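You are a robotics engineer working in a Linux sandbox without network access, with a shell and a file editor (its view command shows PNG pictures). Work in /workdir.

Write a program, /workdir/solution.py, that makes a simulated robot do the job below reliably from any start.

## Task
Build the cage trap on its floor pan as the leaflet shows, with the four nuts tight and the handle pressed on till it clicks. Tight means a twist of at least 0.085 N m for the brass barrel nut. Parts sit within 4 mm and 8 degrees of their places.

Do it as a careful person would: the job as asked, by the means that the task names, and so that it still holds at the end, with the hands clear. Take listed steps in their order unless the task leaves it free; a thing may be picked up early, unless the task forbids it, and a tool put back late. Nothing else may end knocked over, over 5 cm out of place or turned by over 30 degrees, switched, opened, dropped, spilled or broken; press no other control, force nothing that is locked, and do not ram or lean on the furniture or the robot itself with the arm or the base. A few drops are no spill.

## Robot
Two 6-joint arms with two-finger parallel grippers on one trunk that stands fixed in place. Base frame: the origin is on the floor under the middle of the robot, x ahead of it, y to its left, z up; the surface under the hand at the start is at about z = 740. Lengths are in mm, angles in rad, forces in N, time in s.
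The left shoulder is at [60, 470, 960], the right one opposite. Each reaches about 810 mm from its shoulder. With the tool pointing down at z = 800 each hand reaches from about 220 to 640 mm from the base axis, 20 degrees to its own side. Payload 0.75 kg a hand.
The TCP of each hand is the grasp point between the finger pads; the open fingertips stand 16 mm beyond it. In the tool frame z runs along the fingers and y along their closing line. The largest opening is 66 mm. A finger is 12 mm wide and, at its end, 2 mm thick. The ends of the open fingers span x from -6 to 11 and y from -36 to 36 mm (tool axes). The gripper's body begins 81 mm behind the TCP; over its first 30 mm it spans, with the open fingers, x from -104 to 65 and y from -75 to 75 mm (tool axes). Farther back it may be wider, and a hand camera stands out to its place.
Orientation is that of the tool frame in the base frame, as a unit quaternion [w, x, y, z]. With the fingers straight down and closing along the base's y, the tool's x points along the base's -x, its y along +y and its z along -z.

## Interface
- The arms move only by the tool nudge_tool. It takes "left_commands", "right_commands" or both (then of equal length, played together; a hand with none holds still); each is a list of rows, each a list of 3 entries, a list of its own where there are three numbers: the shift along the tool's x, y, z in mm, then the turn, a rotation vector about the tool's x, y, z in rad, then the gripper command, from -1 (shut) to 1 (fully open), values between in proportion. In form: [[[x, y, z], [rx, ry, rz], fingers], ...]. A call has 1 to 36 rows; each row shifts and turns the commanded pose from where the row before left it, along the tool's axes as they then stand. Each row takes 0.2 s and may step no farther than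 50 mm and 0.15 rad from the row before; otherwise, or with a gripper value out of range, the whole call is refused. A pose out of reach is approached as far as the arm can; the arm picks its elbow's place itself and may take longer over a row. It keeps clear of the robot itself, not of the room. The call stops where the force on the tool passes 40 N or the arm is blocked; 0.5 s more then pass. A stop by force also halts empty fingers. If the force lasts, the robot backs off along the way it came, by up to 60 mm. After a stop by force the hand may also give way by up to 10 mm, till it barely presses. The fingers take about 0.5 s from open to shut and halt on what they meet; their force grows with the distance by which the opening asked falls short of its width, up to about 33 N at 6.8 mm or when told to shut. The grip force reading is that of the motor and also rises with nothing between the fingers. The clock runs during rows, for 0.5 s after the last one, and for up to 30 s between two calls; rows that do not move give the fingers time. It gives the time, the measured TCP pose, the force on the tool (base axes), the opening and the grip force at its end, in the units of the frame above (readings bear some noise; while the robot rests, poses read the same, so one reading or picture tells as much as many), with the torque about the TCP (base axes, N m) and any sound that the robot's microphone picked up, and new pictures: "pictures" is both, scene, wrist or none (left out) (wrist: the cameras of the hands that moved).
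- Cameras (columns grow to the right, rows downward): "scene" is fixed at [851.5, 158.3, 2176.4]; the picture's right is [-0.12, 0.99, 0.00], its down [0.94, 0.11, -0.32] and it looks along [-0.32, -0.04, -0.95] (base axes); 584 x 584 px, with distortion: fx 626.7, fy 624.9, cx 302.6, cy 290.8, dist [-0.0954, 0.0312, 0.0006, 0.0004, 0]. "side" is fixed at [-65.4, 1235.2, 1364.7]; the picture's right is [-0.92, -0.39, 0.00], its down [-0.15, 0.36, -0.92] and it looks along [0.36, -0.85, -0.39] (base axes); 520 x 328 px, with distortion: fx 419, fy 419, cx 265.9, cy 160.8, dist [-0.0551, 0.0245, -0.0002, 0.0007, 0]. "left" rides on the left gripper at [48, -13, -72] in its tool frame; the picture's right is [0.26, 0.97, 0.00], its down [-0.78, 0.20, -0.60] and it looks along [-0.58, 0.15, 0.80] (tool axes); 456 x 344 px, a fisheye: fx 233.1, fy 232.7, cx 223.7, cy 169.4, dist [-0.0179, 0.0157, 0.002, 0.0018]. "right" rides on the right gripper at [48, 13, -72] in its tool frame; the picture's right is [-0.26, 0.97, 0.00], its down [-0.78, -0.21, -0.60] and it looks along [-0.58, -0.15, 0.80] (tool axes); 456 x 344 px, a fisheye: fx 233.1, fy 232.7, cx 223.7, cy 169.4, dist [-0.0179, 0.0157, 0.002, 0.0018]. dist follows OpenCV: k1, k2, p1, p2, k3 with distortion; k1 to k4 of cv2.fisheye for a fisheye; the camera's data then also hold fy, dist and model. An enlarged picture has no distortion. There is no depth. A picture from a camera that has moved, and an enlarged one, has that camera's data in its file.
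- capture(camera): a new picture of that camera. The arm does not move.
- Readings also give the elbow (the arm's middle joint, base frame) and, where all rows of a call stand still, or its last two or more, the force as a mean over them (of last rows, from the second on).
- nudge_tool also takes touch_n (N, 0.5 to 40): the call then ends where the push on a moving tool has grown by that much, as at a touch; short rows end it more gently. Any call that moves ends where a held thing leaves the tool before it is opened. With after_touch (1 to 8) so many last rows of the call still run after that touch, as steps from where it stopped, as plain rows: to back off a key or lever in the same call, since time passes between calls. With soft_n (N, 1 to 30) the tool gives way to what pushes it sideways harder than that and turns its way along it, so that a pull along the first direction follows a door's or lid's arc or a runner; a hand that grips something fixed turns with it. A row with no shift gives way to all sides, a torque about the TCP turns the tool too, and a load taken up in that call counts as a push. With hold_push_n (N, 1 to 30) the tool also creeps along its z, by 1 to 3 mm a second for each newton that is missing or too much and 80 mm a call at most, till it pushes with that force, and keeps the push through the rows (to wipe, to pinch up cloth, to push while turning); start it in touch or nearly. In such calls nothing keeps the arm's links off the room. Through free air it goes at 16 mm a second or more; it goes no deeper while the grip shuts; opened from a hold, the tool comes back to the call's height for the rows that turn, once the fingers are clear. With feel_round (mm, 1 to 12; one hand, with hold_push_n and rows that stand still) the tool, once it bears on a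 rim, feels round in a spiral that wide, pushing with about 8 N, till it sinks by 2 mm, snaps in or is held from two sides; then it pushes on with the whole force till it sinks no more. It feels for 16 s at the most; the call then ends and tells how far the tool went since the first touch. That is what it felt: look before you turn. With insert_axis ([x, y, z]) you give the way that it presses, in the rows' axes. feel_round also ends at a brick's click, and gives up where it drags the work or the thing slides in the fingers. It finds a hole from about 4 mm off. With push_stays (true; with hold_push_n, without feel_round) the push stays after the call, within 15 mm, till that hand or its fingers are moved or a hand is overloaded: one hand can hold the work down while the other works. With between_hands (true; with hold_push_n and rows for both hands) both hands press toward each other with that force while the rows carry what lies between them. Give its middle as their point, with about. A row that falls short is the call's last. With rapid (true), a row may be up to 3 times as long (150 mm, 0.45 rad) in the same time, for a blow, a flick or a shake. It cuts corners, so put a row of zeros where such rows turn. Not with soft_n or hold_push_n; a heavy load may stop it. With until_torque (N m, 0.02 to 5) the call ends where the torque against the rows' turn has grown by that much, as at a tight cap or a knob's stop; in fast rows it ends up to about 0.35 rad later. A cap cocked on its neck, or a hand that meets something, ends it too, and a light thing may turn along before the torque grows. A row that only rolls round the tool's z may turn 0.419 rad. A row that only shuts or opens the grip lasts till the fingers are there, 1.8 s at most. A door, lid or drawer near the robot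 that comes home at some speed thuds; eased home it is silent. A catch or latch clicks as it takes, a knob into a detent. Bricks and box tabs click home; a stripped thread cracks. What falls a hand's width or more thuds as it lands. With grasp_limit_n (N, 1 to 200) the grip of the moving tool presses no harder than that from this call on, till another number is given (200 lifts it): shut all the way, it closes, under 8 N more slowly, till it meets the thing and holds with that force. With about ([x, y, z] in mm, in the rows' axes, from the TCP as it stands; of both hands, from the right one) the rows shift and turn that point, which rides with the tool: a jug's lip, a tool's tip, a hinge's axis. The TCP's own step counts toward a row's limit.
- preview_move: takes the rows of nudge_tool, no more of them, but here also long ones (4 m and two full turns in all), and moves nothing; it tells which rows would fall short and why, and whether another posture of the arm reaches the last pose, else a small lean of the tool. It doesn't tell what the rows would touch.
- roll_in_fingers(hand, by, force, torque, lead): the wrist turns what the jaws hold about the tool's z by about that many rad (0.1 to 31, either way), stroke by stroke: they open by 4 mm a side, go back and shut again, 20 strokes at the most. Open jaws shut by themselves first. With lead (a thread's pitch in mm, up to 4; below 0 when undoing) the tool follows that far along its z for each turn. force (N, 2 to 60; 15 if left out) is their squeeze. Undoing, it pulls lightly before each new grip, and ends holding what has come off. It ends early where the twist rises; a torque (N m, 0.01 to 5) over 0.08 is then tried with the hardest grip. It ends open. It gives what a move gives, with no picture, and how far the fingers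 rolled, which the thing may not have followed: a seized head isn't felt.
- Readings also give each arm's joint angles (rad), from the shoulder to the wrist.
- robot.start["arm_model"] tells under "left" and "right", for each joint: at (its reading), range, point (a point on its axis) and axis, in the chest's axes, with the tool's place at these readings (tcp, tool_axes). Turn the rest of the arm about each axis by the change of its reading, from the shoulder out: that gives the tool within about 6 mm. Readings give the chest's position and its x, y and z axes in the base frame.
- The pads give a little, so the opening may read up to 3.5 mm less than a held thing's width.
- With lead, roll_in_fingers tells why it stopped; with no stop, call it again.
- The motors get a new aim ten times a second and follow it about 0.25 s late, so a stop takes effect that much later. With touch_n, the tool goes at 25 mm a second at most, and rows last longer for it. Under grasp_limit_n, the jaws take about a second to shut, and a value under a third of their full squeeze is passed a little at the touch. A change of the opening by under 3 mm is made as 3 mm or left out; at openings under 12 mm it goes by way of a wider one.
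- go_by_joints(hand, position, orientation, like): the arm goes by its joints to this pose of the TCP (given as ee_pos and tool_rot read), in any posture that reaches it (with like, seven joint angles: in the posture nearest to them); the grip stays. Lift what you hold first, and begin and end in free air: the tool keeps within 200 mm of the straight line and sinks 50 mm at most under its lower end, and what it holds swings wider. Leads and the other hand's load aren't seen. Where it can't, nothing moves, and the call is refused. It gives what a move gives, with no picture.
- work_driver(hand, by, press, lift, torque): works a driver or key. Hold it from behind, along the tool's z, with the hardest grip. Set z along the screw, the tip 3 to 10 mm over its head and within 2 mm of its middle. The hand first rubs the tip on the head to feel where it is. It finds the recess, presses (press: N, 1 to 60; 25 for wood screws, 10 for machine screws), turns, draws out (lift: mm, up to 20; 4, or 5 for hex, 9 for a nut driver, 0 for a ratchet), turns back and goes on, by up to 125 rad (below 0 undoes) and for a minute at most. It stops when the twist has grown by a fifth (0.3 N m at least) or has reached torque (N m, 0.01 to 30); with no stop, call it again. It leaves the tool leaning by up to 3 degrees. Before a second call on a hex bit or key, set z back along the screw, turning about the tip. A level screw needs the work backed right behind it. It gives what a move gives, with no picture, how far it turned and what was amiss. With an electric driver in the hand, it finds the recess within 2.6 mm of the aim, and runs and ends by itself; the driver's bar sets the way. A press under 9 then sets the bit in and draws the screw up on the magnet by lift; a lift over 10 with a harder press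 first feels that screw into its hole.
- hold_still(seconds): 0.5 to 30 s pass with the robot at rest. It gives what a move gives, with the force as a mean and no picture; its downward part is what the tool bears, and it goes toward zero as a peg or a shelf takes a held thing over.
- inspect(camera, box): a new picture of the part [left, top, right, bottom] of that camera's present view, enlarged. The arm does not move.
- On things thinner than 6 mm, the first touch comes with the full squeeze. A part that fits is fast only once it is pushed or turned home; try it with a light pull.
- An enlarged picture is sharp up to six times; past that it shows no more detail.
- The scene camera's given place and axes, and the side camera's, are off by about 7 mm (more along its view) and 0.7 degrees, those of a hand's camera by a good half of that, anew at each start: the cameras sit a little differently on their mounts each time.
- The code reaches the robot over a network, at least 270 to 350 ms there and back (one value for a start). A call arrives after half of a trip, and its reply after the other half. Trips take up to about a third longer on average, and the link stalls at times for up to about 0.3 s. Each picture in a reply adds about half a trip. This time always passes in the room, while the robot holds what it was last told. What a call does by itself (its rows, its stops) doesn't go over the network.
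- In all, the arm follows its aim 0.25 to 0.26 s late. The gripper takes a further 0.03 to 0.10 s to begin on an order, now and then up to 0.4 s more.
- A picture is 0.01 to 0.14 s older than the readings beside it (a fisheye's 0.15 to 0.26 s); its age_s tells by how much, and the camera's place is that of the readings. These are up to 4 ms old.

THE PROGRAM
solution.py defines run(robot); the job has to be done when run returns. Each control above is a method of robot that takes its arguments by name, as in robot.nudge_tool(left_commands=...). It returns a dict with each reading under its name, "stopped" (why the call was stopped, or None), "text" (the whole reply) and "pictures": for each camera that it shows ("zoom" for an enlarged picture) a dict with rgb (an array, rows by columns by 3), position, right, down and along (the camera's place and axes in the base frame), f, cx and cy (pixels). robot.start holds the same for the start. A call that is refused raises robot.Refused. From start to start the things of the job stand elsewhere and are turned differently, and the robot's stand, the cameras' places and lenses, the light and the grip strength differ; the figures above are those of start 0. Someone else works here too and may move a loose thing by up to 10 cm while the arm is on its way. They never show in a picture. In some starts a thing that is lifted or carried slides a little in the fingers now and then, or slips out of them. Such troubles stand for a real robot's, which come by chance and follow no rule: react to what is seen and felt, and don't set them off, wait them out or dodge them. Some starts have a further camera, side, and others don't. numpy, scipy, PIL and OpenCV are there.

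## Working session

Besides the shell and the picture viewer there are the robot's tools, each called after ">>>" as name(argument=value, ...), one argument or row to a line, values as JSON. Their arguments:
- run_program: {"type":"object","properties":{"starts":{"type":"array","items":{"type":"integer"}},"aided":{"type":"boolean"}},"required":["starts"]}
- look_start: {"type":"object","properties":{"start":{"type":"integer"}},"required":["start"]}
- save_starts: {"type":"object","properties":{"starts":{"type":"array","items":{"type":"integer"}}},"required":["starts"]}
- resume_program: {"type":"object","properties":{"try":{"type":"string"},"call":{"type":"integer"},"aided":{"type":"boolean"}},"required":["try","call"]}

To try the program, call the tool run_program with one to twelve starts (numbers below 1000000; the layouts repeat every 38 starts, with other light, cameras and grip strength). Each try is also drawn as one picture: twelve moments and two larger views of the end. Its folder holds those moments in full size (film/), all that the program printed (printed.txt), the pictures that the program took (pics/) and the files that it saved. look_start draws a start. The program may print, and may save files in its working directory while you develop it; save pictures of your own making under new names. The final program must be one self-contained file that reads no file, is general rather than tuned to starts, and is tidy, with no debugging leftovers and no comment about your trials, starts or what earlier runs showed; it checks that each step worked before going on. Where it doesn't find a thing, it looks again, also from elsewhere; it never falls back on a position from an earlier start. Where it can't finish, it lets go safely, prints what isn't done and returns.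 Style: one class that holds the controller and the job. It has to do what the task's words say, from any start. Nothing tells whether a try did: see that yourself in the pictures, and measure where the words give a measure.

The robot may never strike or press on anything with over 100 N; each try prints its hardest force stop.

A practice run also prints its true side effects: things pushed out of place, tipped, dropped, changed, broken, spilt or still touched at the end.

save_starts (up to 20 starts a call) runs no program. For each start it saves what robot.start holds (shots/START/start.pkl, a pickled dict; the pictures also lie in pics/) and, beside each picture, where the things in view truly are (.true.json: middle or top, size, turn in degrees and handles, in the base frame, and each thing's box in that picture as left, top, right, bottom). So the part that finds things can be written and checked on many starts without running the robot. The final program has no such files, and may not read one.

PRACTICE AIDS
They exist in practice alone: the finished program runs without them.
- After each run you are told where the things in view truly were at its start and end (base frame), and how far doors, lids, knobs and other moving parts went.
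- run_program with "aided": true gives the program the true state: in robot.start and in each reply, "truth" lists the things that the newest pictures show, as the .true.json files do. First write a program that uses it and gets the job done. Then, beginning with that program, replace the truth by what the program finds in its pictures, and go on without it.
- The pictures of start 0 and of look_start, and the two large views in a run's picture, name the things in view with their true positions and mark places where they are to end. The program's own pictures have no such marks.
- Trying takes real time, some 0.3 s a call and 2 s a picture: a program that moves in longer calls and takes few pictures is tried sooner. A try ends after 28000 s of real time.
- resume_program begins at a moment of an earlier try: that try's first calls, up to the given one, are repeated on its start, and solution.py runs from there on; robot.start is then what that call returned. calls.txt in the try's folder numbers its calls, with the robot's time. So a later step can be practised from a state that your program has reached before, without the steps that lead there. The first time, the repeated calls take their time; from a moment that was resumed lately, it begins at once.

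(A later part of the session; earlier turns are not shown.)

```bash
cd /workdir && ls -la . src dev tools && wc -l src/*.py
```

```text
.:
total 6548
drwxr-xr-x 10 agent agent    4096 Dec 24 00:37 .
drwxr-xr-x 22 root  root     4096 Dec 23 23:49 ..
-rw-r--r--  1 agent agent    1135 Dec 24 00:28 cal0.pkl
-rw-r--r--  1 agent agent   45054 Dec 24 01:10 core.py
drwxr-xr-x  2 agent agent    4096 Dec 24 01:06 dev
-rw-r--r--  1 agent agent 3140934 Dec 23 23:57 m0.png
-rw-r--r--  1 agent agent 3407074 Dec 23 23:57 m1.png
-rw-r--r--  1 agent agent    4938 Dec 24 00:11 meas.pkl
drwxr-xr-x  2 agent agent    4096 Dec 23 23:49 pics
drwxr-xr-x 36 agent agent    4096 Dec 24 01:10 runs
drwxr-xr-x 22 agent agent    4096 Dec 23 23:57 shots
-rw-r--r--  1 agent agent   49301 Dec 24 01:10 solution.py
drwxr-xr-x  2 agent agent    4096 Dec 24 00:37 src
drwxr-xr-x  3 agent agent    4096 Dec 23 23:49 start0
drwxr-xr-x  3 agent agent    4096 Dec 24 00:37 tools
drwxr-xr-x  2 agent agent    4096 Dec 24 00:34 v

dev:
total 24
drwxr-xr-x  2 agent agent 4096 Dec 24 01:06 .
drwxr-xr-x 10 agent agent 4096 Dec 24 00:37 ..
-rw-r--r--  1 agent agent 6639 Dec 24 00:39 e1.py
-rw-r--r--  1 agent agent 1004 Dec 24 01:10 e2.py
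-rw-r--r--  1 agent agent 3239 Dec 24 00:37 harness.py

src:
total 60
drwxr-xr-x  2 agent agent  4096 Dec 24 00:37 .
drwxr-xr-x 10 agent agent  4096 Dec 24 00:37 ..
-rw-r--r--  1 agent agent  8145 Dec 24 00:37 a_head.py
-rw-r--r--  1 agent agent  8315 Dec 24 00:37 b_kit.py
-rw-r--r--  1 agent agent 12756 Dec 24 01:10 c_motion.py
-rw-r--r--  1 agent agent 12256 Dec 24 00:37 d_vision.py
-rw-r--r--  1 agent agent  3582 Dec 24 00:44 e_calib.py

tools:
total 64
drwxr-xr-x  3 agent agent 4096 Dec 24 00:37 .
drwxr-xr-x 10 agent agent 4096 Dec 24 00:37 ..
drwxr-xr-x  2 agent agent 4096 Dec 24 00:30 __pycache__
-rw-r--r--  1 agent agent  354 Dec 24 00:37 build.py
-rw-r--r--  1 agent agent 2110 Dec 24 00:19 calan.py
-rw-r--r--  1 agent agent 2181 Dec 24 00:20 calan2.py
-rw-r--r--  1 agent agent 1943 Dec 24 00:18 calfit.py
-rw-r--r--  1 agent agent 4991 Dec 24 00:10 geo.py
-rw-r--r--  1 agent agent 2167 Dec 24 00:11 kin.py
-rw-r--r--  1 agent agent 5984 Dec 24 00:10 meas.py
-rw-r--r--  1 agent agent  770 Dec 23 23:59 mont.py
-rw-r--r--  1 agent agent  803 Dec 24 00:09 ortho.py
-rw-r--r--  1 agent agent 1170 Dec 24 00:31 rect.py
-rw-r--r--  1 agent agent 1858 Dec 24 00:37 t_reg.py
  188 src/a_head.py
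  170 src/b_kit.py
  233 src/c_motion.py
  195 src/d_vision.py
   65 src/e_calib.py
  851 total
```

```bash
cd /workdir && cat src/a_head.py src/b_kit.py
```

```text
"""Builds the cage trap on its floor pan with two arms.

Lengths are in mm, angles in rad. Poses are 4 x 4 matrices in the kit frame: its origin is on the
board under the middle of the pan, z points up and -y toward the trap's door.

The cameras and arms are first calibrated against the jig (board, racks and pan). Each part is then
found by fitting its edge model to pictures, gripped, measured again in the fingers, lowered into
its place and checked there.
"""
import itertools
from types import SimpleNamespace as Record

import cv2
import numpy as np
from numpy.linalg import inv, norm
from scipy.spatial.transform import Rotation

X, Y, Z = range(3)
SIDES = (-1, 1)
CORNERS = tuple(itertools.product(SIDES, SIDES))


# ---------------------------------------------------------------- poses

def shift(offset):
    """The translation by each offset."""
    pose = np.tile(np.eye(4), np.shape(offset)[:-1] + (1, 1))
    pose[..., :3, 3] = offset
    return pose


def rise(height):
    """The translation along z by each height."""
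    return shift(np.multiply.outer(height, [0, 0, 1]))


def turn(axis, angle):
    """The rotation about a coordinate axis by each angle."""
    pose = np.tile(np.eye(4), np.shape(angle) + (1, 1))
    a, b = (axis + 1) % 3, (axis + 2) % 3
    pose[..., a, a] = pose[..., b, b] = np.cos(angle)
    pose[..., b, a], pose[..., a, b] = np.sin(angle), -np.sin(angle)
    return pose


def motion(step, pivot=np.zeros(3)):
    """The rigid motion for each step: a shift and a rotation vector about the pivot."""
    pose = shift(step[..., :3] + pivot)
    pose[..., :3, :3] = Rotation.from_rotvec(step[..., 3:]).as_matrix()
    return pose @ shift(-pivot)


def between(start, end):
    """The shift and rotation vector that lead from one pose to another."""
    spin = Rotation.from_matrix(end[..., :3, :3] @ np.swapaxes(start[..., :3, :3], -1, -2))
    return np.concatenate([end[..., :3, 3] - start[..., :3, 3], spin.as_rotvec()], -1)


def apply(pose, points):
    """Points of a frame in the coordinates of its parent."""
    origin = pose[..., :3, 3] if np.ndim(points) == 1 else pose[..., None, :3, 3]
    return points @ np.swapaxes(pose[..., :3, :3], -1, -2) + origin


def unit(vectors):
    return vectors / (norm(vectors, axis=-1, keepdims=True) + 1e-12)


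def grid(*axes):
    return np.array(list(itertools.product(*axes)), float)


def spread(mm, rad):
    """The covariance of a step with these standard deviations."""
    return np.diag(np.r_[np.ones(3) * mm, np.ones(3) * rad] ** 2)


# ---------------------------------------------------------------- solids

def solid(x, y, z, axis=None, edges="all"):
    """A box, or the cylinder along an axis that fills it. An extent is (low, high) or a half width.

    edges tells what pictures show of it: "all", "sides" (a cylinder without its rims) or "none".
    """
    low, high = np.array([sorted(span) if np.ndim(span) else (-span, span) for span in (x, y, z)], float).T
    order = [X, Y, Z] if axis is None else [(axis + 1) % 3, (axis + 2) % 3, axis]
    pose = shift((low + high) / 2)
    pose[:3, :3] = np.eye(3)[:, order]
    return Record(pose=pose, half=((high - low) / 2)[order], round=axis is not None, edges=edges)


def placed(pose, solids):
    return [Record(**{**vars(each), "pose": pose @ each.pose}) for each in solids]


def at(x, y, *solids):
    return placed(shift([x, y, 0]), solids)


def packed(solids):
    """The poses, half sizes and roundness of solids as arrays."""
    return tuple(np.array([getattr(each, key) for each in solids]) for key in ("pose", "half", "round"))


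def distance(solids, points, limit=30.0):
    """The signed distance from each point to the nearest solid, up to a limit."""
    result = np.full(len(points), limit)
    poses, halves, rounds = packed(solids)
    centres, reaches = poses[:, :3, 3], np.einsum("nij,nj->ni", abs(poses[:, :3, :3]), halves) + limit
    for k in np.flatnonzero(((centres + reaches > points.min(0)) & (centres - reaches < points.max(0))).all(1)):
        near = np.flatnonzero(abs(points[:, Z] - centres[k, Z]) < reaches[k, Z])
        local = abs((points[near] - centres[k]) @ poses[k, :3, :3]).T
        if rounds[k]:
            gaps = np.array([np.hypot(local[X], local[Y]), local[Z]]) - halves[k, 1:, None]
        else:
            gaps = local - halves[k, :, None]
        result[near] = np.minimum(result[near], norm(np.maximum(gaps, 0), axis=0) + np.minimum(gaps.max(0), 0))
    return result


def hidden(solids, points, eye):
    """Whether a solid lies between each point and the eye."""
    poses, halves, rounds = packed(solids)
    centres = poses[:, :3, 3] - eye
    ray, k = np.nonzero((centres ** 2).sum(1) - (unit(points - eye) @ centres.T) ** 2 < (halves ** 2).sum(1))
    start = np.einsum("ni,nij->nj", -centres, poses[:, :3, :3])[k]
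    way = np.einsum("ni,nij->nj", points[ray] - eye, poses[k, :3, :3]) + 1e-9
    half, is_round = halves[k] - 0.15, rounds[k, None] & [True, True, False]
    square = (way[:, :2] ** 2).sum(1, keepdims=True)
    closest = -(start * way)[:, :2].sum(1, keepdims=True) / square
    chord = (half[:, :1] ** 2 - ((start + closest * way)[:, :2] ** 2).sum(1, keepdims=True)) / square
    middle = np.where(is_round, closest, -start / way)
    reach = np.where(is_round, np.sign(chord) * np.sqrt(abs(chord)), half / abs(way))
    crossed = np.maximum((middle - reach).max(1), 0) < np.minimum((middle + reach).min(1), 1)
    return np.bincount(ray[crossed], minlength=len(points)) > 0


def circle(radius, z):
    """Points about 0.7 mm apart on a level circle, and its tangents there."""
    angle = np.linspace(0, 2 * np.pi, int(9 * radius), endpoint=False)
    cos, sin = np.cos(angle), np.sin(angle)
    return np.c_[radius * cos, radius * sin, 0 * angle + z], np.c_[-sin, cos, 0 * angle]


def edge_samples(solids, holes):
    """Rows of point, tangent and radius; a radius marks an axis whose contour depends on the view."""
    rows = []
    for x, y, z, radius in holes:
        points, tangents = circle(radius, z)
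        rows.append(np.c_[points + [x, y, 0], tangents, np.zeros(len(points))])
    for each in solids:
        creases = []
        if each.round and each.edges != "none":
            axis = apply(each.pose, grid([0], [0], np.arange(0.5 - each.half[Z], each.half[Z])))
            rows += [np.c_[axis, np.tile([*each.pose[:3, Z], side * each.half[X]], (len(axis), 1))] for side in SIDES]
        if each.round and each.edges == "all":
            creases = [(*circle(each.half[X], side * each.half[Z]), np.eye(3)[Z]) for side in SIDES]
        elif each.edges == "all":
            for axis in (X, Y, Z):
                points = grid(*[np.arange(0.5 - h, h) if k == axis else (-h, h) for k, h in enumerate(each.half)])
                creases.append((points, np.tile(np.eye(3)[axis], (len(points), 1)), np.eye(3)[axis - 1]))
        for points, tangents, across in creases:
            # An edge shows where one or three of the four quarters around it are filled.
            quarters = [points + 0.2 * (a * across + b * np.cross(tangents, across)) for a, b in CORNERS]
            real = sum(distance(solids, apply(each.pose, quarter), 1.0) < 0 for quarter in quarters) % 2 == 1
            rows.append(np.c_[apply(each.pose, points), tangents @ each.pose[:3, :3].T, np.zeros(len(points))][real])
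    return np.concatenate(rows)


def skin(solids, spacing):
    """Points that cover the surfaces of solids."""
    patches = []
    for each in solids:
        points = grid(*[np.linspace(-1, 1, 2 + each.round + int(2 * h / spacing)) for h in each.half])
        points = points[abs(points).max(1) == 1]
        if each.round:
            points[:, :2] = unit(points[:, :2]) * abs(points[:, :2]).max(1, keepdims=True)
        patches.append(apply(each.pose, points * each.half))
    return np.concatenate(patches)


def shape(solids, holes=(), **facts):
    points = skin(solids, 6)
    low, high = points.min(0), points.max(0)
    return Record(solids=solids, edges=edge_samples(solids, holes), skin=points,
                  corners=grid(*zip(low, high)), middle=(low + high) / 2, **facts)


# ---------------------------------------------------------------- the kit

def rack(x, y, half_length, yaw):
    """A wooden rack with a slot for one panel."""
    rails = [solid(half_length + 9, (2.2 * side, 9 * side), (0, 16)) for side in SIDES]
    ends = [solid(((half_length + 1) * side, (half_length + 9) * side), 2.2, (0, 16)) for side in SIDES]
    return placed(shift([x, y, 0]) @ turn(Z, yaw), rails + ends)


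def jig():
    """Everything that stays put: the board, the racks and the pan between its cleats."""
    solids = [solid((-199.7, 119.7), 439.7, (TABLE, 0)), solid(65.7, 124.7, (0, 3)),
              solid(42, (47, 57), (3, 17)), *at(0, 82, solid(22, 22, (3, 8.5), Z)),
              *rack(20, 300, 102, np.pi / 2), *rack(85, 300, 102, np.pi / 2),
              *rack(-105, 385, 44, 0), *rack(-105, 315, 38, 0), *rack(-105, 245, 44, 0)]
    for side in SIDES:
        solids += at(73 * side, 0, solid(5.8, 39.8, (0, 7.9))) + at(0, 132 * side, solid(24.8, 5.8, (0, 7.9)))
        solids += at(52 * side, 0, solid(1.4, 102, (3, 7))) + at(0, 110 * side, solid(44, 1.4, (3, 7)))
        solids += at(24 * side, 20, solid(2, 2, (3, 13.5), Z))
        solids += at(45, -300 + 66 * side, solid(60, 5, (0, 12), edges="none"))
    for x, y in RODS:
        solids += at(x, y, solid(2.5, 2.5, (3, ROD_TOP - 1), Z, "sides"))
    return shape(solids + at(-145, 122.5, solid(36, 36, (0, 8), edges="none")), [(0, 82, 8.5, 18)])


def grasps(points, headings, tilts):
    """Tool poses that pinch at each point: closing level across a heading and leaning along it."""
    table = np.array([(*point, heading, tilt) for point in points for heading in headings for tilt in tilts])
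    heading, tilt = np.radians(table[:, 3:].T)
    return shift(table[:, :3]) @ turn(Z, heading) @ turn(Y, np.pi - tilt) @ shift(-PINCH)


def mesh_panel(half_length, height):
    frame = [solid(half_length, 1.5, (z, z + 3), X, "sides") for z in (0, height - 3)]
    frame += [solid((half_length * side, (half_length - 3) * side), 1.5, (0, height), Z, "sides") for side in SIDES]
    return shape(frame + [solid(half_length - 4, 0.6, (4, height - 4), edges="none")])


def post():
    lips = [solid((7, 13), (2.1 * side, 7 * side), (0, 105)) for side in SIDES]
    return shape([solid(7, 7, (0, 105))] + lips + placed(turn(Z, -np.pi / 2), lips),
                 [(0, 0, 0, 3.2), (0, 0, 105, 3.2)])


def roof():
    solids = [solid(46, (104, 120), (0, 3)), solid(46, (-106, -94), (0, 3)), solid(12, (-94, 104), (0, 3)),
              solid(7.8, (0, 40), (3, 20)), *at(0, 20, solid(4, 4, (20, 31.5), Z)),
              *at(0, -52, solid(2, 2, (3, 21.5), Z))]
    for side in SIDES:
        solids += [solid((46 * side, 63 * side), 120, (0, 3)), solid((2.5 * side, 6.3 * side), (-93, -87), (3, 11)),
                   solid((13 * side, 45 * side), (-93, 103), (0.5, 1.5), edges="none")]
    return shape(solids, [(x, y, z, 3.5) for x, y in RODS for z in (0, 3)])


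def treadle():
    return shape([solid(34, 42.5, (0, 2)), solid(16, (39.5, 42.5), (2, 24))],
                 [(24 * side, 27.5, 2, 3.1) for side in SIDES])


def shutter():
    return shape([solid(44, 1.5, (0, 100)), solid(20, 1.5, (100, 135))])


def cup():
    return shape([solid(17, 17, (0, 26), Z)], [(0, 0, 26, 15.5)])


def nut():
    return shape([solid(6.9, 6.9, (0, 16), Z)], [(0, 0, 0, 3.3), (0, 0, 16, 3.3)])


def lever():
    return shape([solid(7, 7, (0, 16), Z), solid(1.5, (-52, -7), (1, 4), Y, "sides"),
                  solid(1.5, (-53.5, -50.5), (2, 14), Z)], [(0, 0, 0, 3), (0, 0, 16, 3)])


def handle():
    return shape([solid(7, 39.5, (13, 26)), solid(9, 9, (0, 13), Z)])


TABLE = -18.0
RODS = ((52, 110), (52, -110), (-52, 110), (-52, -110))
ROD_TOP = 122.0
PINCH = np.array([3.0, 0.0, 11.0])  # the middle of the pads' contact, in the tool frame


# ---------------------------------------------------------------- the robot

LINKS = ((Z, (0, 0, 0)), (Y, (0, 0, 0)), (Y, (59.55, 0, 300)), (Z, (0, 0, 300)), (Y, (0, 0, 0)), (Z, (0, 0, 199.7)))
JOINT_LOW = np.array([-2.2, -1.6, 0.36, -2.6, 0.25, -2.98])
JOINT_HIGH = np.array([2.2, 1.2, 2.75, 2.6, 2.13, 2.98])
MASSES = ((1, 0.9, (42, 0, 210)), (2, 0.35, (0, 0, 120)), (3, 0.45, (0, 0, -45)), (5, 0.9, (-8, 0, -115)))  # link, kg
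SAG = np.array([0, 2.3, 1.9, 10, 7, 10]) * 1e-3  # rad that a joint yields for each N m
STICTION = np.array([2.5, 5, 5.5, 3.3, 3.5, 3.5]) * 1e-3  # rad by which a moving joint trails its command
STICTION_GAIN = np.array([0, 1.1, 0, 0, 0, 0]) * 1e-3  # and what each N m adds to that
WIDE = 66.0
JITTER = spread(0.12, 0.0006)  # what the readings leave open of a camera's pose


def chain(joints):
    """The frame after each joint, from the shoulder; the last one is the tool's."""
    frames = [np.eye(4)]
    for k, (axis, offset) in enumerate(LINKS):
        frames.append(frames[-1] @ shift(offset) @ turn(axis, joints[..., k]))
    return np.stack(frames[1:], -3)


def hinges(frames):
    """A point on each joint's axis, and that axis."""
    return frames[..., :3, 3], np.stack([frames[..., k, :3, axis] for k, (axis, _) in enumerate(LINKS)], -2)


def unchain(tools):
    """The joint angles for tool poses in the shoulder's frame; out of reach the arm is stretched."""
    (ahead, _, up), forearm, hand = LINKS[2][1], LINKS[3][1][Z], LINKS[5][1][Z]
    upper, bend = np.hypot(ahead, up), np.arctan2(ahead, up)
    x, y, z = np.moveaxis(apply(tools, np.array([0, 0, -hand])), -1, 0)
    elbow = np.arccos(np.clip((x * x + y * y + z * z - upper ** 2 - forearm ** 2) / (2 * upper * forearm), -1, 1))
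    waist = np.arctan2(y, x)
    lean = np.arctan2(np.hypot(x, y), z) - np.arctan2(forearm * np.sin(elbow), upper + forearm * np.cos(elbow))
    wrist = turn(Y, -lean - elbow) @ turn(Z, -waist) @ tools
    return np.stack([waist, lean - bend, elbow + bend, np.arctan2(wrist[..., 1, 2], wrist[..., 0, 2]),
                     np.arccos(np.clip(wrist[..., 2, 2], -1, 1)), np.arctan2(wrist[..., 2, 1], -wrist[..., 2, 0])], -1)


def gravity_torque(joints, load):
    """The torque (N m) that the arm's weight and a load (kg) put on each joint."""
    frames = chain(joints)
    pivots, axes = hinges(frames)
    torque = np.zeros(joints.shape)
    for link, mass, centre in MASSES + ((5, load, PINCH),):
        levers = apply(frames[..., link, :, :], np.array(centre))[..., None, :] - pivots
        torque[..., :link + 1] += (np.cross(levers, [0, 0, -9.81e-3 * mass]) * axes).sum(-1)[..., :link + 1]
    return torque


def finger_section(z):
    """A finger's span in x, and in y from its tip's inner face, at this z of the tool."""
    stations = ((-80, -24, 22, 8, 30), (-55, -28, 28, 8, 30), (-35, -21, 20, 5.5, 26), (16, -2.5, 8.5, 0, 2))
    heights, *spans = np.transpose(stations)
    return np.reshape([np.interp(z, heights, span) for span in spans], (2, 2))


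def finger_solids(opening):
    """Boxes that enclose both fingers."""
    solids = []
    for back, front in itertools.pairwise((-80, -55, -38, -22, -10, 0, 9, 16.5)):
        both = np.c_[finger_section(back), finger_section(front)]
        x, y = np.c_[both.min(1), both.max(1)]
        solids += [solid(x, side * (y + opening / 2), (back, front)) for side in SIDES]
    return solids


def finger_skin():
    """Points on the shut finger at +y, closer together toward its tip."""
    slices = [(z, solid(*finger_section(z), (z, z))) for z in (16, 12, 7, 1, -6, -14, -23, -33, -44, -56, -70)]
    return np.concatenate([np.unique(skin([section], 4 + (16 - z) / 7), axis=0) for z, section in slices])


PALM = [solid((-23, 21), 76, (-110, -79)), solid((-39, 28), 30, (-138, -88)), solid((-70, -39), 16, (-140, -112)),
        solid((-114, -65), 27, (-147, -99))]
LENS = [solid((20, 64), 28, (-94, -66))]
LIMBS = ((1, solid((-30, 85), 45, (0, 330))), (2, solid(25, 40, (0, 180))), (3, solid(24, 48, (-120, 22))),
         (4, solid((-25, 42), 36, (0, 62))))
STAND = [solid((-400, 175), 610, (760, 836)), solid((-260, -140), 60, (836, 1800), Z)]  # in the robot's base frame
STAND += [solid((-30, 150), (380 * side, 560 * side), (836, 985), Z) for side in SIDES]
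ROOM = [solid((-245, 700), 900, (TABLE - 40, TABLE)), solid((160, 500), 380, (TABLE, 60)),
        solid((180, 500), 380, (60, 150)), solid((205, 500), 380, (150, 320)), solid((20, 320), (-760, -470), (TABLE, 35))]
```

```bash
cd /workdir && cat src/c_motion.py
```

```text
class TrapBuilder:
    """The controller and the job. A step that fails raises RuntimeError and is then tried again."""

    def __init__(self, robot):
        self.robot = robot
        self.random = np.random.default_rng(0)
        self.jig = Record(name="jig", shape=jig(), pose=np.eye(4))
        self.parts = []
        self.scenery = []
        self.finger, self.palm = finger_skin(), skin(PALM + LENS, 18)
        self.limbs = [(link, skin([limb], 30)) for link, limb in LIMBS[1:]]
        self.cameras = {name: self.new_camera(name) for name in robot.start["pictures"]}
        self.arms = [self.cameras["left"], self.cameras["right"]]
        self.fixed = [camera for camera in self.cameras.values() if not camera.moves]
        self.note(robot.start)

    def new_camera(self, name):
        """A camera as the robot reports it. An arm and the camera on its hand share one record."""
        start = self.robot.start
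        picture = start["pictures"][name]
        camera = Record(name=name, moves=name in ("left", "right"), lens=picture, joints=None, sightings=[],
                        nominal_base=self.picture_pose(picture), nominal_mount=np.eye(4), error=np.zeros(18),
                        doubt=np.r_[[15] * 3, [0.02] * 3, [1e-6] * 12])
        if camera.moves:
            camera.nominal_mount = inv(self.tool_reading(name, start)) @ camera.nominal_base
            camera.nominal_base = self.shoulder(camera)
            camera.doubt = np.r_[[10] * 3, [0.007] * 3, 0.015, 0.012, 0.015, 0.05, 0.04, 0.05, [4] * 3, [0.006] * 3]
            camera.command, camera.bias, camera.jaws, camera.held, camera.grip = None, np.zeros(6), WIDE, None, None
        camera.base, camera.mount, camera.zero = camera.nominal_base, camera.nominal_mount, np.zeros(6)
        camera.covariance = np.diag(camera.doubt ** 2)
        return camera

    # ------------------------------------------------------------ readings

    @staticmethod
    def picture_pose(picture):
        pose = shift(picture["position"])
        pose[:3, :3] = Rotation.from_matrix([picture[key] for key in ("right", "down", "along")]).as_matrix().T
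        return pose

    @staticmethod
    def tool_reading(name, reply):
        pose = shift(reply[name + "_ee_pos"])
        pose[:3, :3] = Rotation.from_quat(np.roll(reply[name + "_tool_rot"], -1)).as_matrix()
        return pose

    def note(self, reply):
        """Takes in a reply's readings; joint angles and tool pose are fused, since both are rounded."""
        self.reply = reply
        for arm in self.arms:
            mirror = -1 if arm.name == "left" else 1
            joints = np.delete(reply[arm.name + "_joint angles"], 2) * [mirror, 1, 1, mirror, 1, mirror]
            frames = self.shoulder(arm) @ chain(joints)
            pivots, axes = hinges(frames)
            slopes = np.c_[np.cross(axes, pivots[-1] - pivots) / 100, axes]
            miss = between(frames[-1], self.tool_reading(arm.name, reply)) / [100, 100, 100, 1, 1, 1]
            arm.joints = joints + np.linalg.solve(slopes @ slopes.T + np.eye(6), slopes @ miss)
            arm.opening = reply[arm.name + "_opening"]
            if arm.held:
                arm.held.pose = self.tool(arm) @ arm.grip

    @staticmethod
    def shoulder(arm):
        """The shoulder in the robot's base frame."""
        return shift([60, 470 if arm.name == "left" else -470, 960])

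    def other(self, arm):
        return self.arms[arm is self.arms[0]]

    @staticmethod
    def frames(arm, joints=None):
        return arm.base @ chain((arm.joints if joints is None else joints) + arm.zero)

    def tool(self, arm, joints=None):
        return self.frames(arm, joints)[..., -1, :, :]

    @staticmethod
    def solve(arm, tools):
        """The joint readings that put the tool at these poses."""
        return unchain(inv(arm.base) @ tools) - arm.zero

    @staticmethod
    def leeway(joints):
        """How far each posture is from the joints' limits and from the hand meeting its own forearm."""
        fold = 2.2 - 0.47 * np.clip(1.5 * np.cos(joints[..., 5] - np.pi) - 0.2, 0, 1) - joints[..., 4]
        return np.minimum(np.minimum(joints - JOINT_LOW, JOINT_HIGH - joints).min(-1), fold)

    # ------------------------------------------------------------ collisions

    def arm_solids(self, arm, joints=None, opening=None, lens=True):
        frames = self.frames(arm, joints)
        hand = PALM + LENS * lens + finger_solids(arm.opening if opening is None else opening)
        return placed(frames[-1], hand) + [placed(frames[link], [limb])[0] for link, limb in LIMBS]

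    def kit_solids(self, *without):
        bodies = [body for body in [self.jig] + self.parts
                  if body.pose is not None and not any(body is each for each in without)]
        return [each for body in bodies for each in placed(body.pose, body.shape.solids)] + self.scenery

    def obstacles(self, arm, *without):
        return self.kit_solids(arm.held, *without) + self.arm_solids(self.other(arm))

    def hand_points(self, opening):
        """Points on the hand, and the gap that each has to keep: least at the fingertips."""
        points = np.concatenate([(self.finger + [0, opening / 2, 0]) * [1, side, 1] for side in SIDES] + [self.palm])
        return points, 0.8 + 0.07 * (16 - points[:, Z])

    def clearance(self, arm, postures, solids, opening, load=None, limit=12.0):
        """The room that the arm, and a load given as points in the tool frame, has in each posture."""
        frames = self.frames(arm, np.atleast_2d(postures))
        groups = [(5, *self.hand_points(opening))] + [(link, points, 15) for link, points in self.limbs]
        groups += [] if load is None else [(5, load, 1)]
        points = np.concatenate([apply(frames[:, link], local) for link, local, _ in groups], 1)
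        gaps = np.concatenate([np.broadcast_to(gap, len(local)) for _, local, gap in groups])
        return (distance(solids, points.reshape(-1, 3), limit + 15).reshape(len(frames), -1) - gaps).min(1)

    def sweep(self, arm, start, end, step):
        """Postures on the straight way in joint space, about a step (mm at the hand) apart."""
        count = int(2 + abs(end - start) @ [600, 500, 400, 150, 250, 120] / step)
        return np.linspace(start, end, count)

    def route(self, arm, goal, margin=14.0):
        """Postures that lead round all obstacles to the goal, or None."""
        solids, opening = self.obstacles(arm), max(arm.opening, arm.jaws)
        load = apply(arm.grip, arm.held.shape.skin) if arm.held else None
        ends = np.array([arm.joints, goal])
        end_tools = self.tool(arm, ends)
        end_room = self.clearance(arm, ends, solids, opening, load, margin) - 1

        def is_free(start, end):
            for step in (90, 16):
                postures = self.sweep(arm, start, end, step)
                away = norm(self.tool(arm, postures)[:, None, :3, 3] - end_tools[:, :3, 3], axis=2)
                needed = np.minimum((end_room + 0.12 * away).min(1), margin)
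                if (self.leeway(postures).min() < min(self.leeway(ends).min(), 0) - 0.02
                        or (self.clearance(arm, postures, solids, opening, load, margin + 1) < needed).any()):
                    return False
            return True

        if is_free(*ends):
            return [goal]
        branches = [[ends[0]], [ends[1]]]
        for attempt in range(60):
            side, scale = attempt % 2, attempt // 2
            offset = self.random.normal(0, 5 * scale, 3) + [-12 * (scale % 5), 0, 45 + 40 * (scale % 5)]
            via = self.solve(arm, shift(offset) @ end_tools[side]) + self.random.normal(0, 0.01 * scale, 6)
            via = np.clip(via, JOINT_LOW + 0.05, JOINT_HIGH - [0.05, 0.05, 0.05, 0.05, 0.4 * (scale % 2), 0.05])
            if is_free(ends[side], via):
                branches[side].append(via)
                for partner in branches[1 - side]:
                    if is_free(via, partner):
                        return ([partner, via] if side else [via, partner]) + [goal]
        return None

    # ------------------------------------------------------------ motion

    def synchronise(self, arm, joints):
        """Gives the arm an absolute command, from which rows can be reckoned."""
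        pose = self.shoulder(arm) @ chain(joints)[-1]
        orientation = np.roll(Rotation.from_matrix(pose[:3, :3]).as_quat(), 1)
        self.note(self.robot.go_by_joints(hand=arm.name, position=pose[:3, 3].tolist(), orientation=orientation.tolist(),
                                          like=list(self.reply[arm.name + "_joint angles"])))
        arm.command = joints

    @staticmethod
    def burden(arm, postures):
        return gravity_torque(postures, arm.held.shape.mass if arm.held else 0)

    def send(self, arm, commands, jaws=None, **options):
        """Plays one row for each joint command, with the jaws' opening for each row or for all."""
        tools = chain(np.vstack([arm.command, commands]))[:, -1]
        steps = between(np.eye(4), inv(tools[:-1]) @ tools[1:]).round(7)
        jaws = np.broadcast_to(arm.jaws if jaws is None else jaws, len(steps))
        rows = [[step[:3].tolist(), step[3:].tolist(), float(2 * gap / WIDE - 1)] for step, gap in zip(steps, jaws)]
        for first in range(0, len(rows), 36):
            self.note(self.robot.nudge_tool(**{arm.name + "_commands": rows[first:first + 36]}, **options))
            last = min(first + 36, len(rows)) - 1
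            arm.command, arm.jaws = commands[last], jaws[last]
            if self.reply["stopped"]:
                reason = self.reply["stopped"]
                self.synchronise(arm, arm.joints - SAG * self.burden(arm, arm.joints))
                raise RuntimeError(f"the {arm.name} arm was stopped: {reason}")

    def follow(self, arm, postures, jaws=None, **options):
        """Moves through the postures, one a row, making up for sag, friction and the last move's miss."""
        torque = self.burden(arm, postures)
        heading = np.clip(np.diff(postures, axis=0, prepend=[arm.joints]) / self.FINE, -1, 1)
        biases = arm.bias * 0.85 ** np.arange(len(postures))[:, None]
        self.send(arm, postures - SAG * torque + self.FG * heading * (STICTION + STICTION_GAIN * abs(torque)) - biases, jaws, **options)
        arm.bias = biases[-1] + self.BG * abs(heading[-1]) * (arm.joints - postures[-1])

    def paced(self, arm, postures, mm, rad):
        """A dense path resampled to rows of at most this shift and turn, easing in and out."""
        tools = self.tool(arm, postures)
        steps = between(tools[:-1], tools[1:])
        rows = np.max([norm(steps[:, :3], axis=1) / mm, norm(steps[:, 3:], axis=1) / rad,
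                       abs(np.diff(postures, axis=0)).max(1) / (2 * rad)], 0)
        clock = np.r_[0, np.cumsum(rows + 1e-6)]
        count = np.arange(np.ceil(clock[-1] + 1.2) if clock[-1] > 0.3 else 1)
        ticks = np.cumsum(np.minimum(np.minimum(0.6 + count, 0.4 + 0.4 * count[::-1]), 1))
        return np.stack([np.interp(ticks / ticks[-1] * clock[-1], clock, column) for column in postures.T], 1)

    def travel(self, arm, goal, jaws=None, margin=14.0):
        """Moves through free air to a posture."""
        stops = self.route(arm, goal, margin)
        if stops is None:
            raise RuntimeError(f"the {arm.name} arm has no free way")
        way = np.concatenate([self.sweep(arm, a, b, 10) for a, b in itertools.pairwise([arm.joints] + stops)])
        mm, rad = (32, 0.16) if arm.held else (45, 0.25)
        self.follow(arm, self.paced(arm, way, mm, rad), jaws, rapid=True)

    def line(self, arm, goal):
        """The postures on the tool's straight way to a pose."""
        start = self.tool(arm)
        postures = self.solve(arm, motion(np.linspace(0, 1, 20)[:, None] * between(start, goal), start[:3, 3]) @ start)
        if self.leeway(postures).min() < -0.07 or abs(np.diff(postures, axis=0)).max() > 0.5:
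            raise RuntimeError(f"the {arm.name} arm does not reach")
        return postures

    def glide(self, arm, goal, pace=15.0, jaws=None):
        """Moves the tool straight to a pose, by this many mm a row."""
        self.follow(arm, self.paced(arm, self.line(arm, goal), pace, 0.1), jaws)

    def settle(self, arm, goal, points=PINCH[None], tolerance=0.7):
        """Corrects the tool's pose till these points of the tool frame are where the goal has them."""
        for _ in range(6):
            if norm(apply(self.tool(arm), points) - apply(goal, points), axis=1).max() < tolerance:
                break
            self.follow(arm, self.solve(arm, goal)[None])

    def set_jaws(self, arm, opening, **options):
        self.send(arm, arm.command[None], opening, **options)
```

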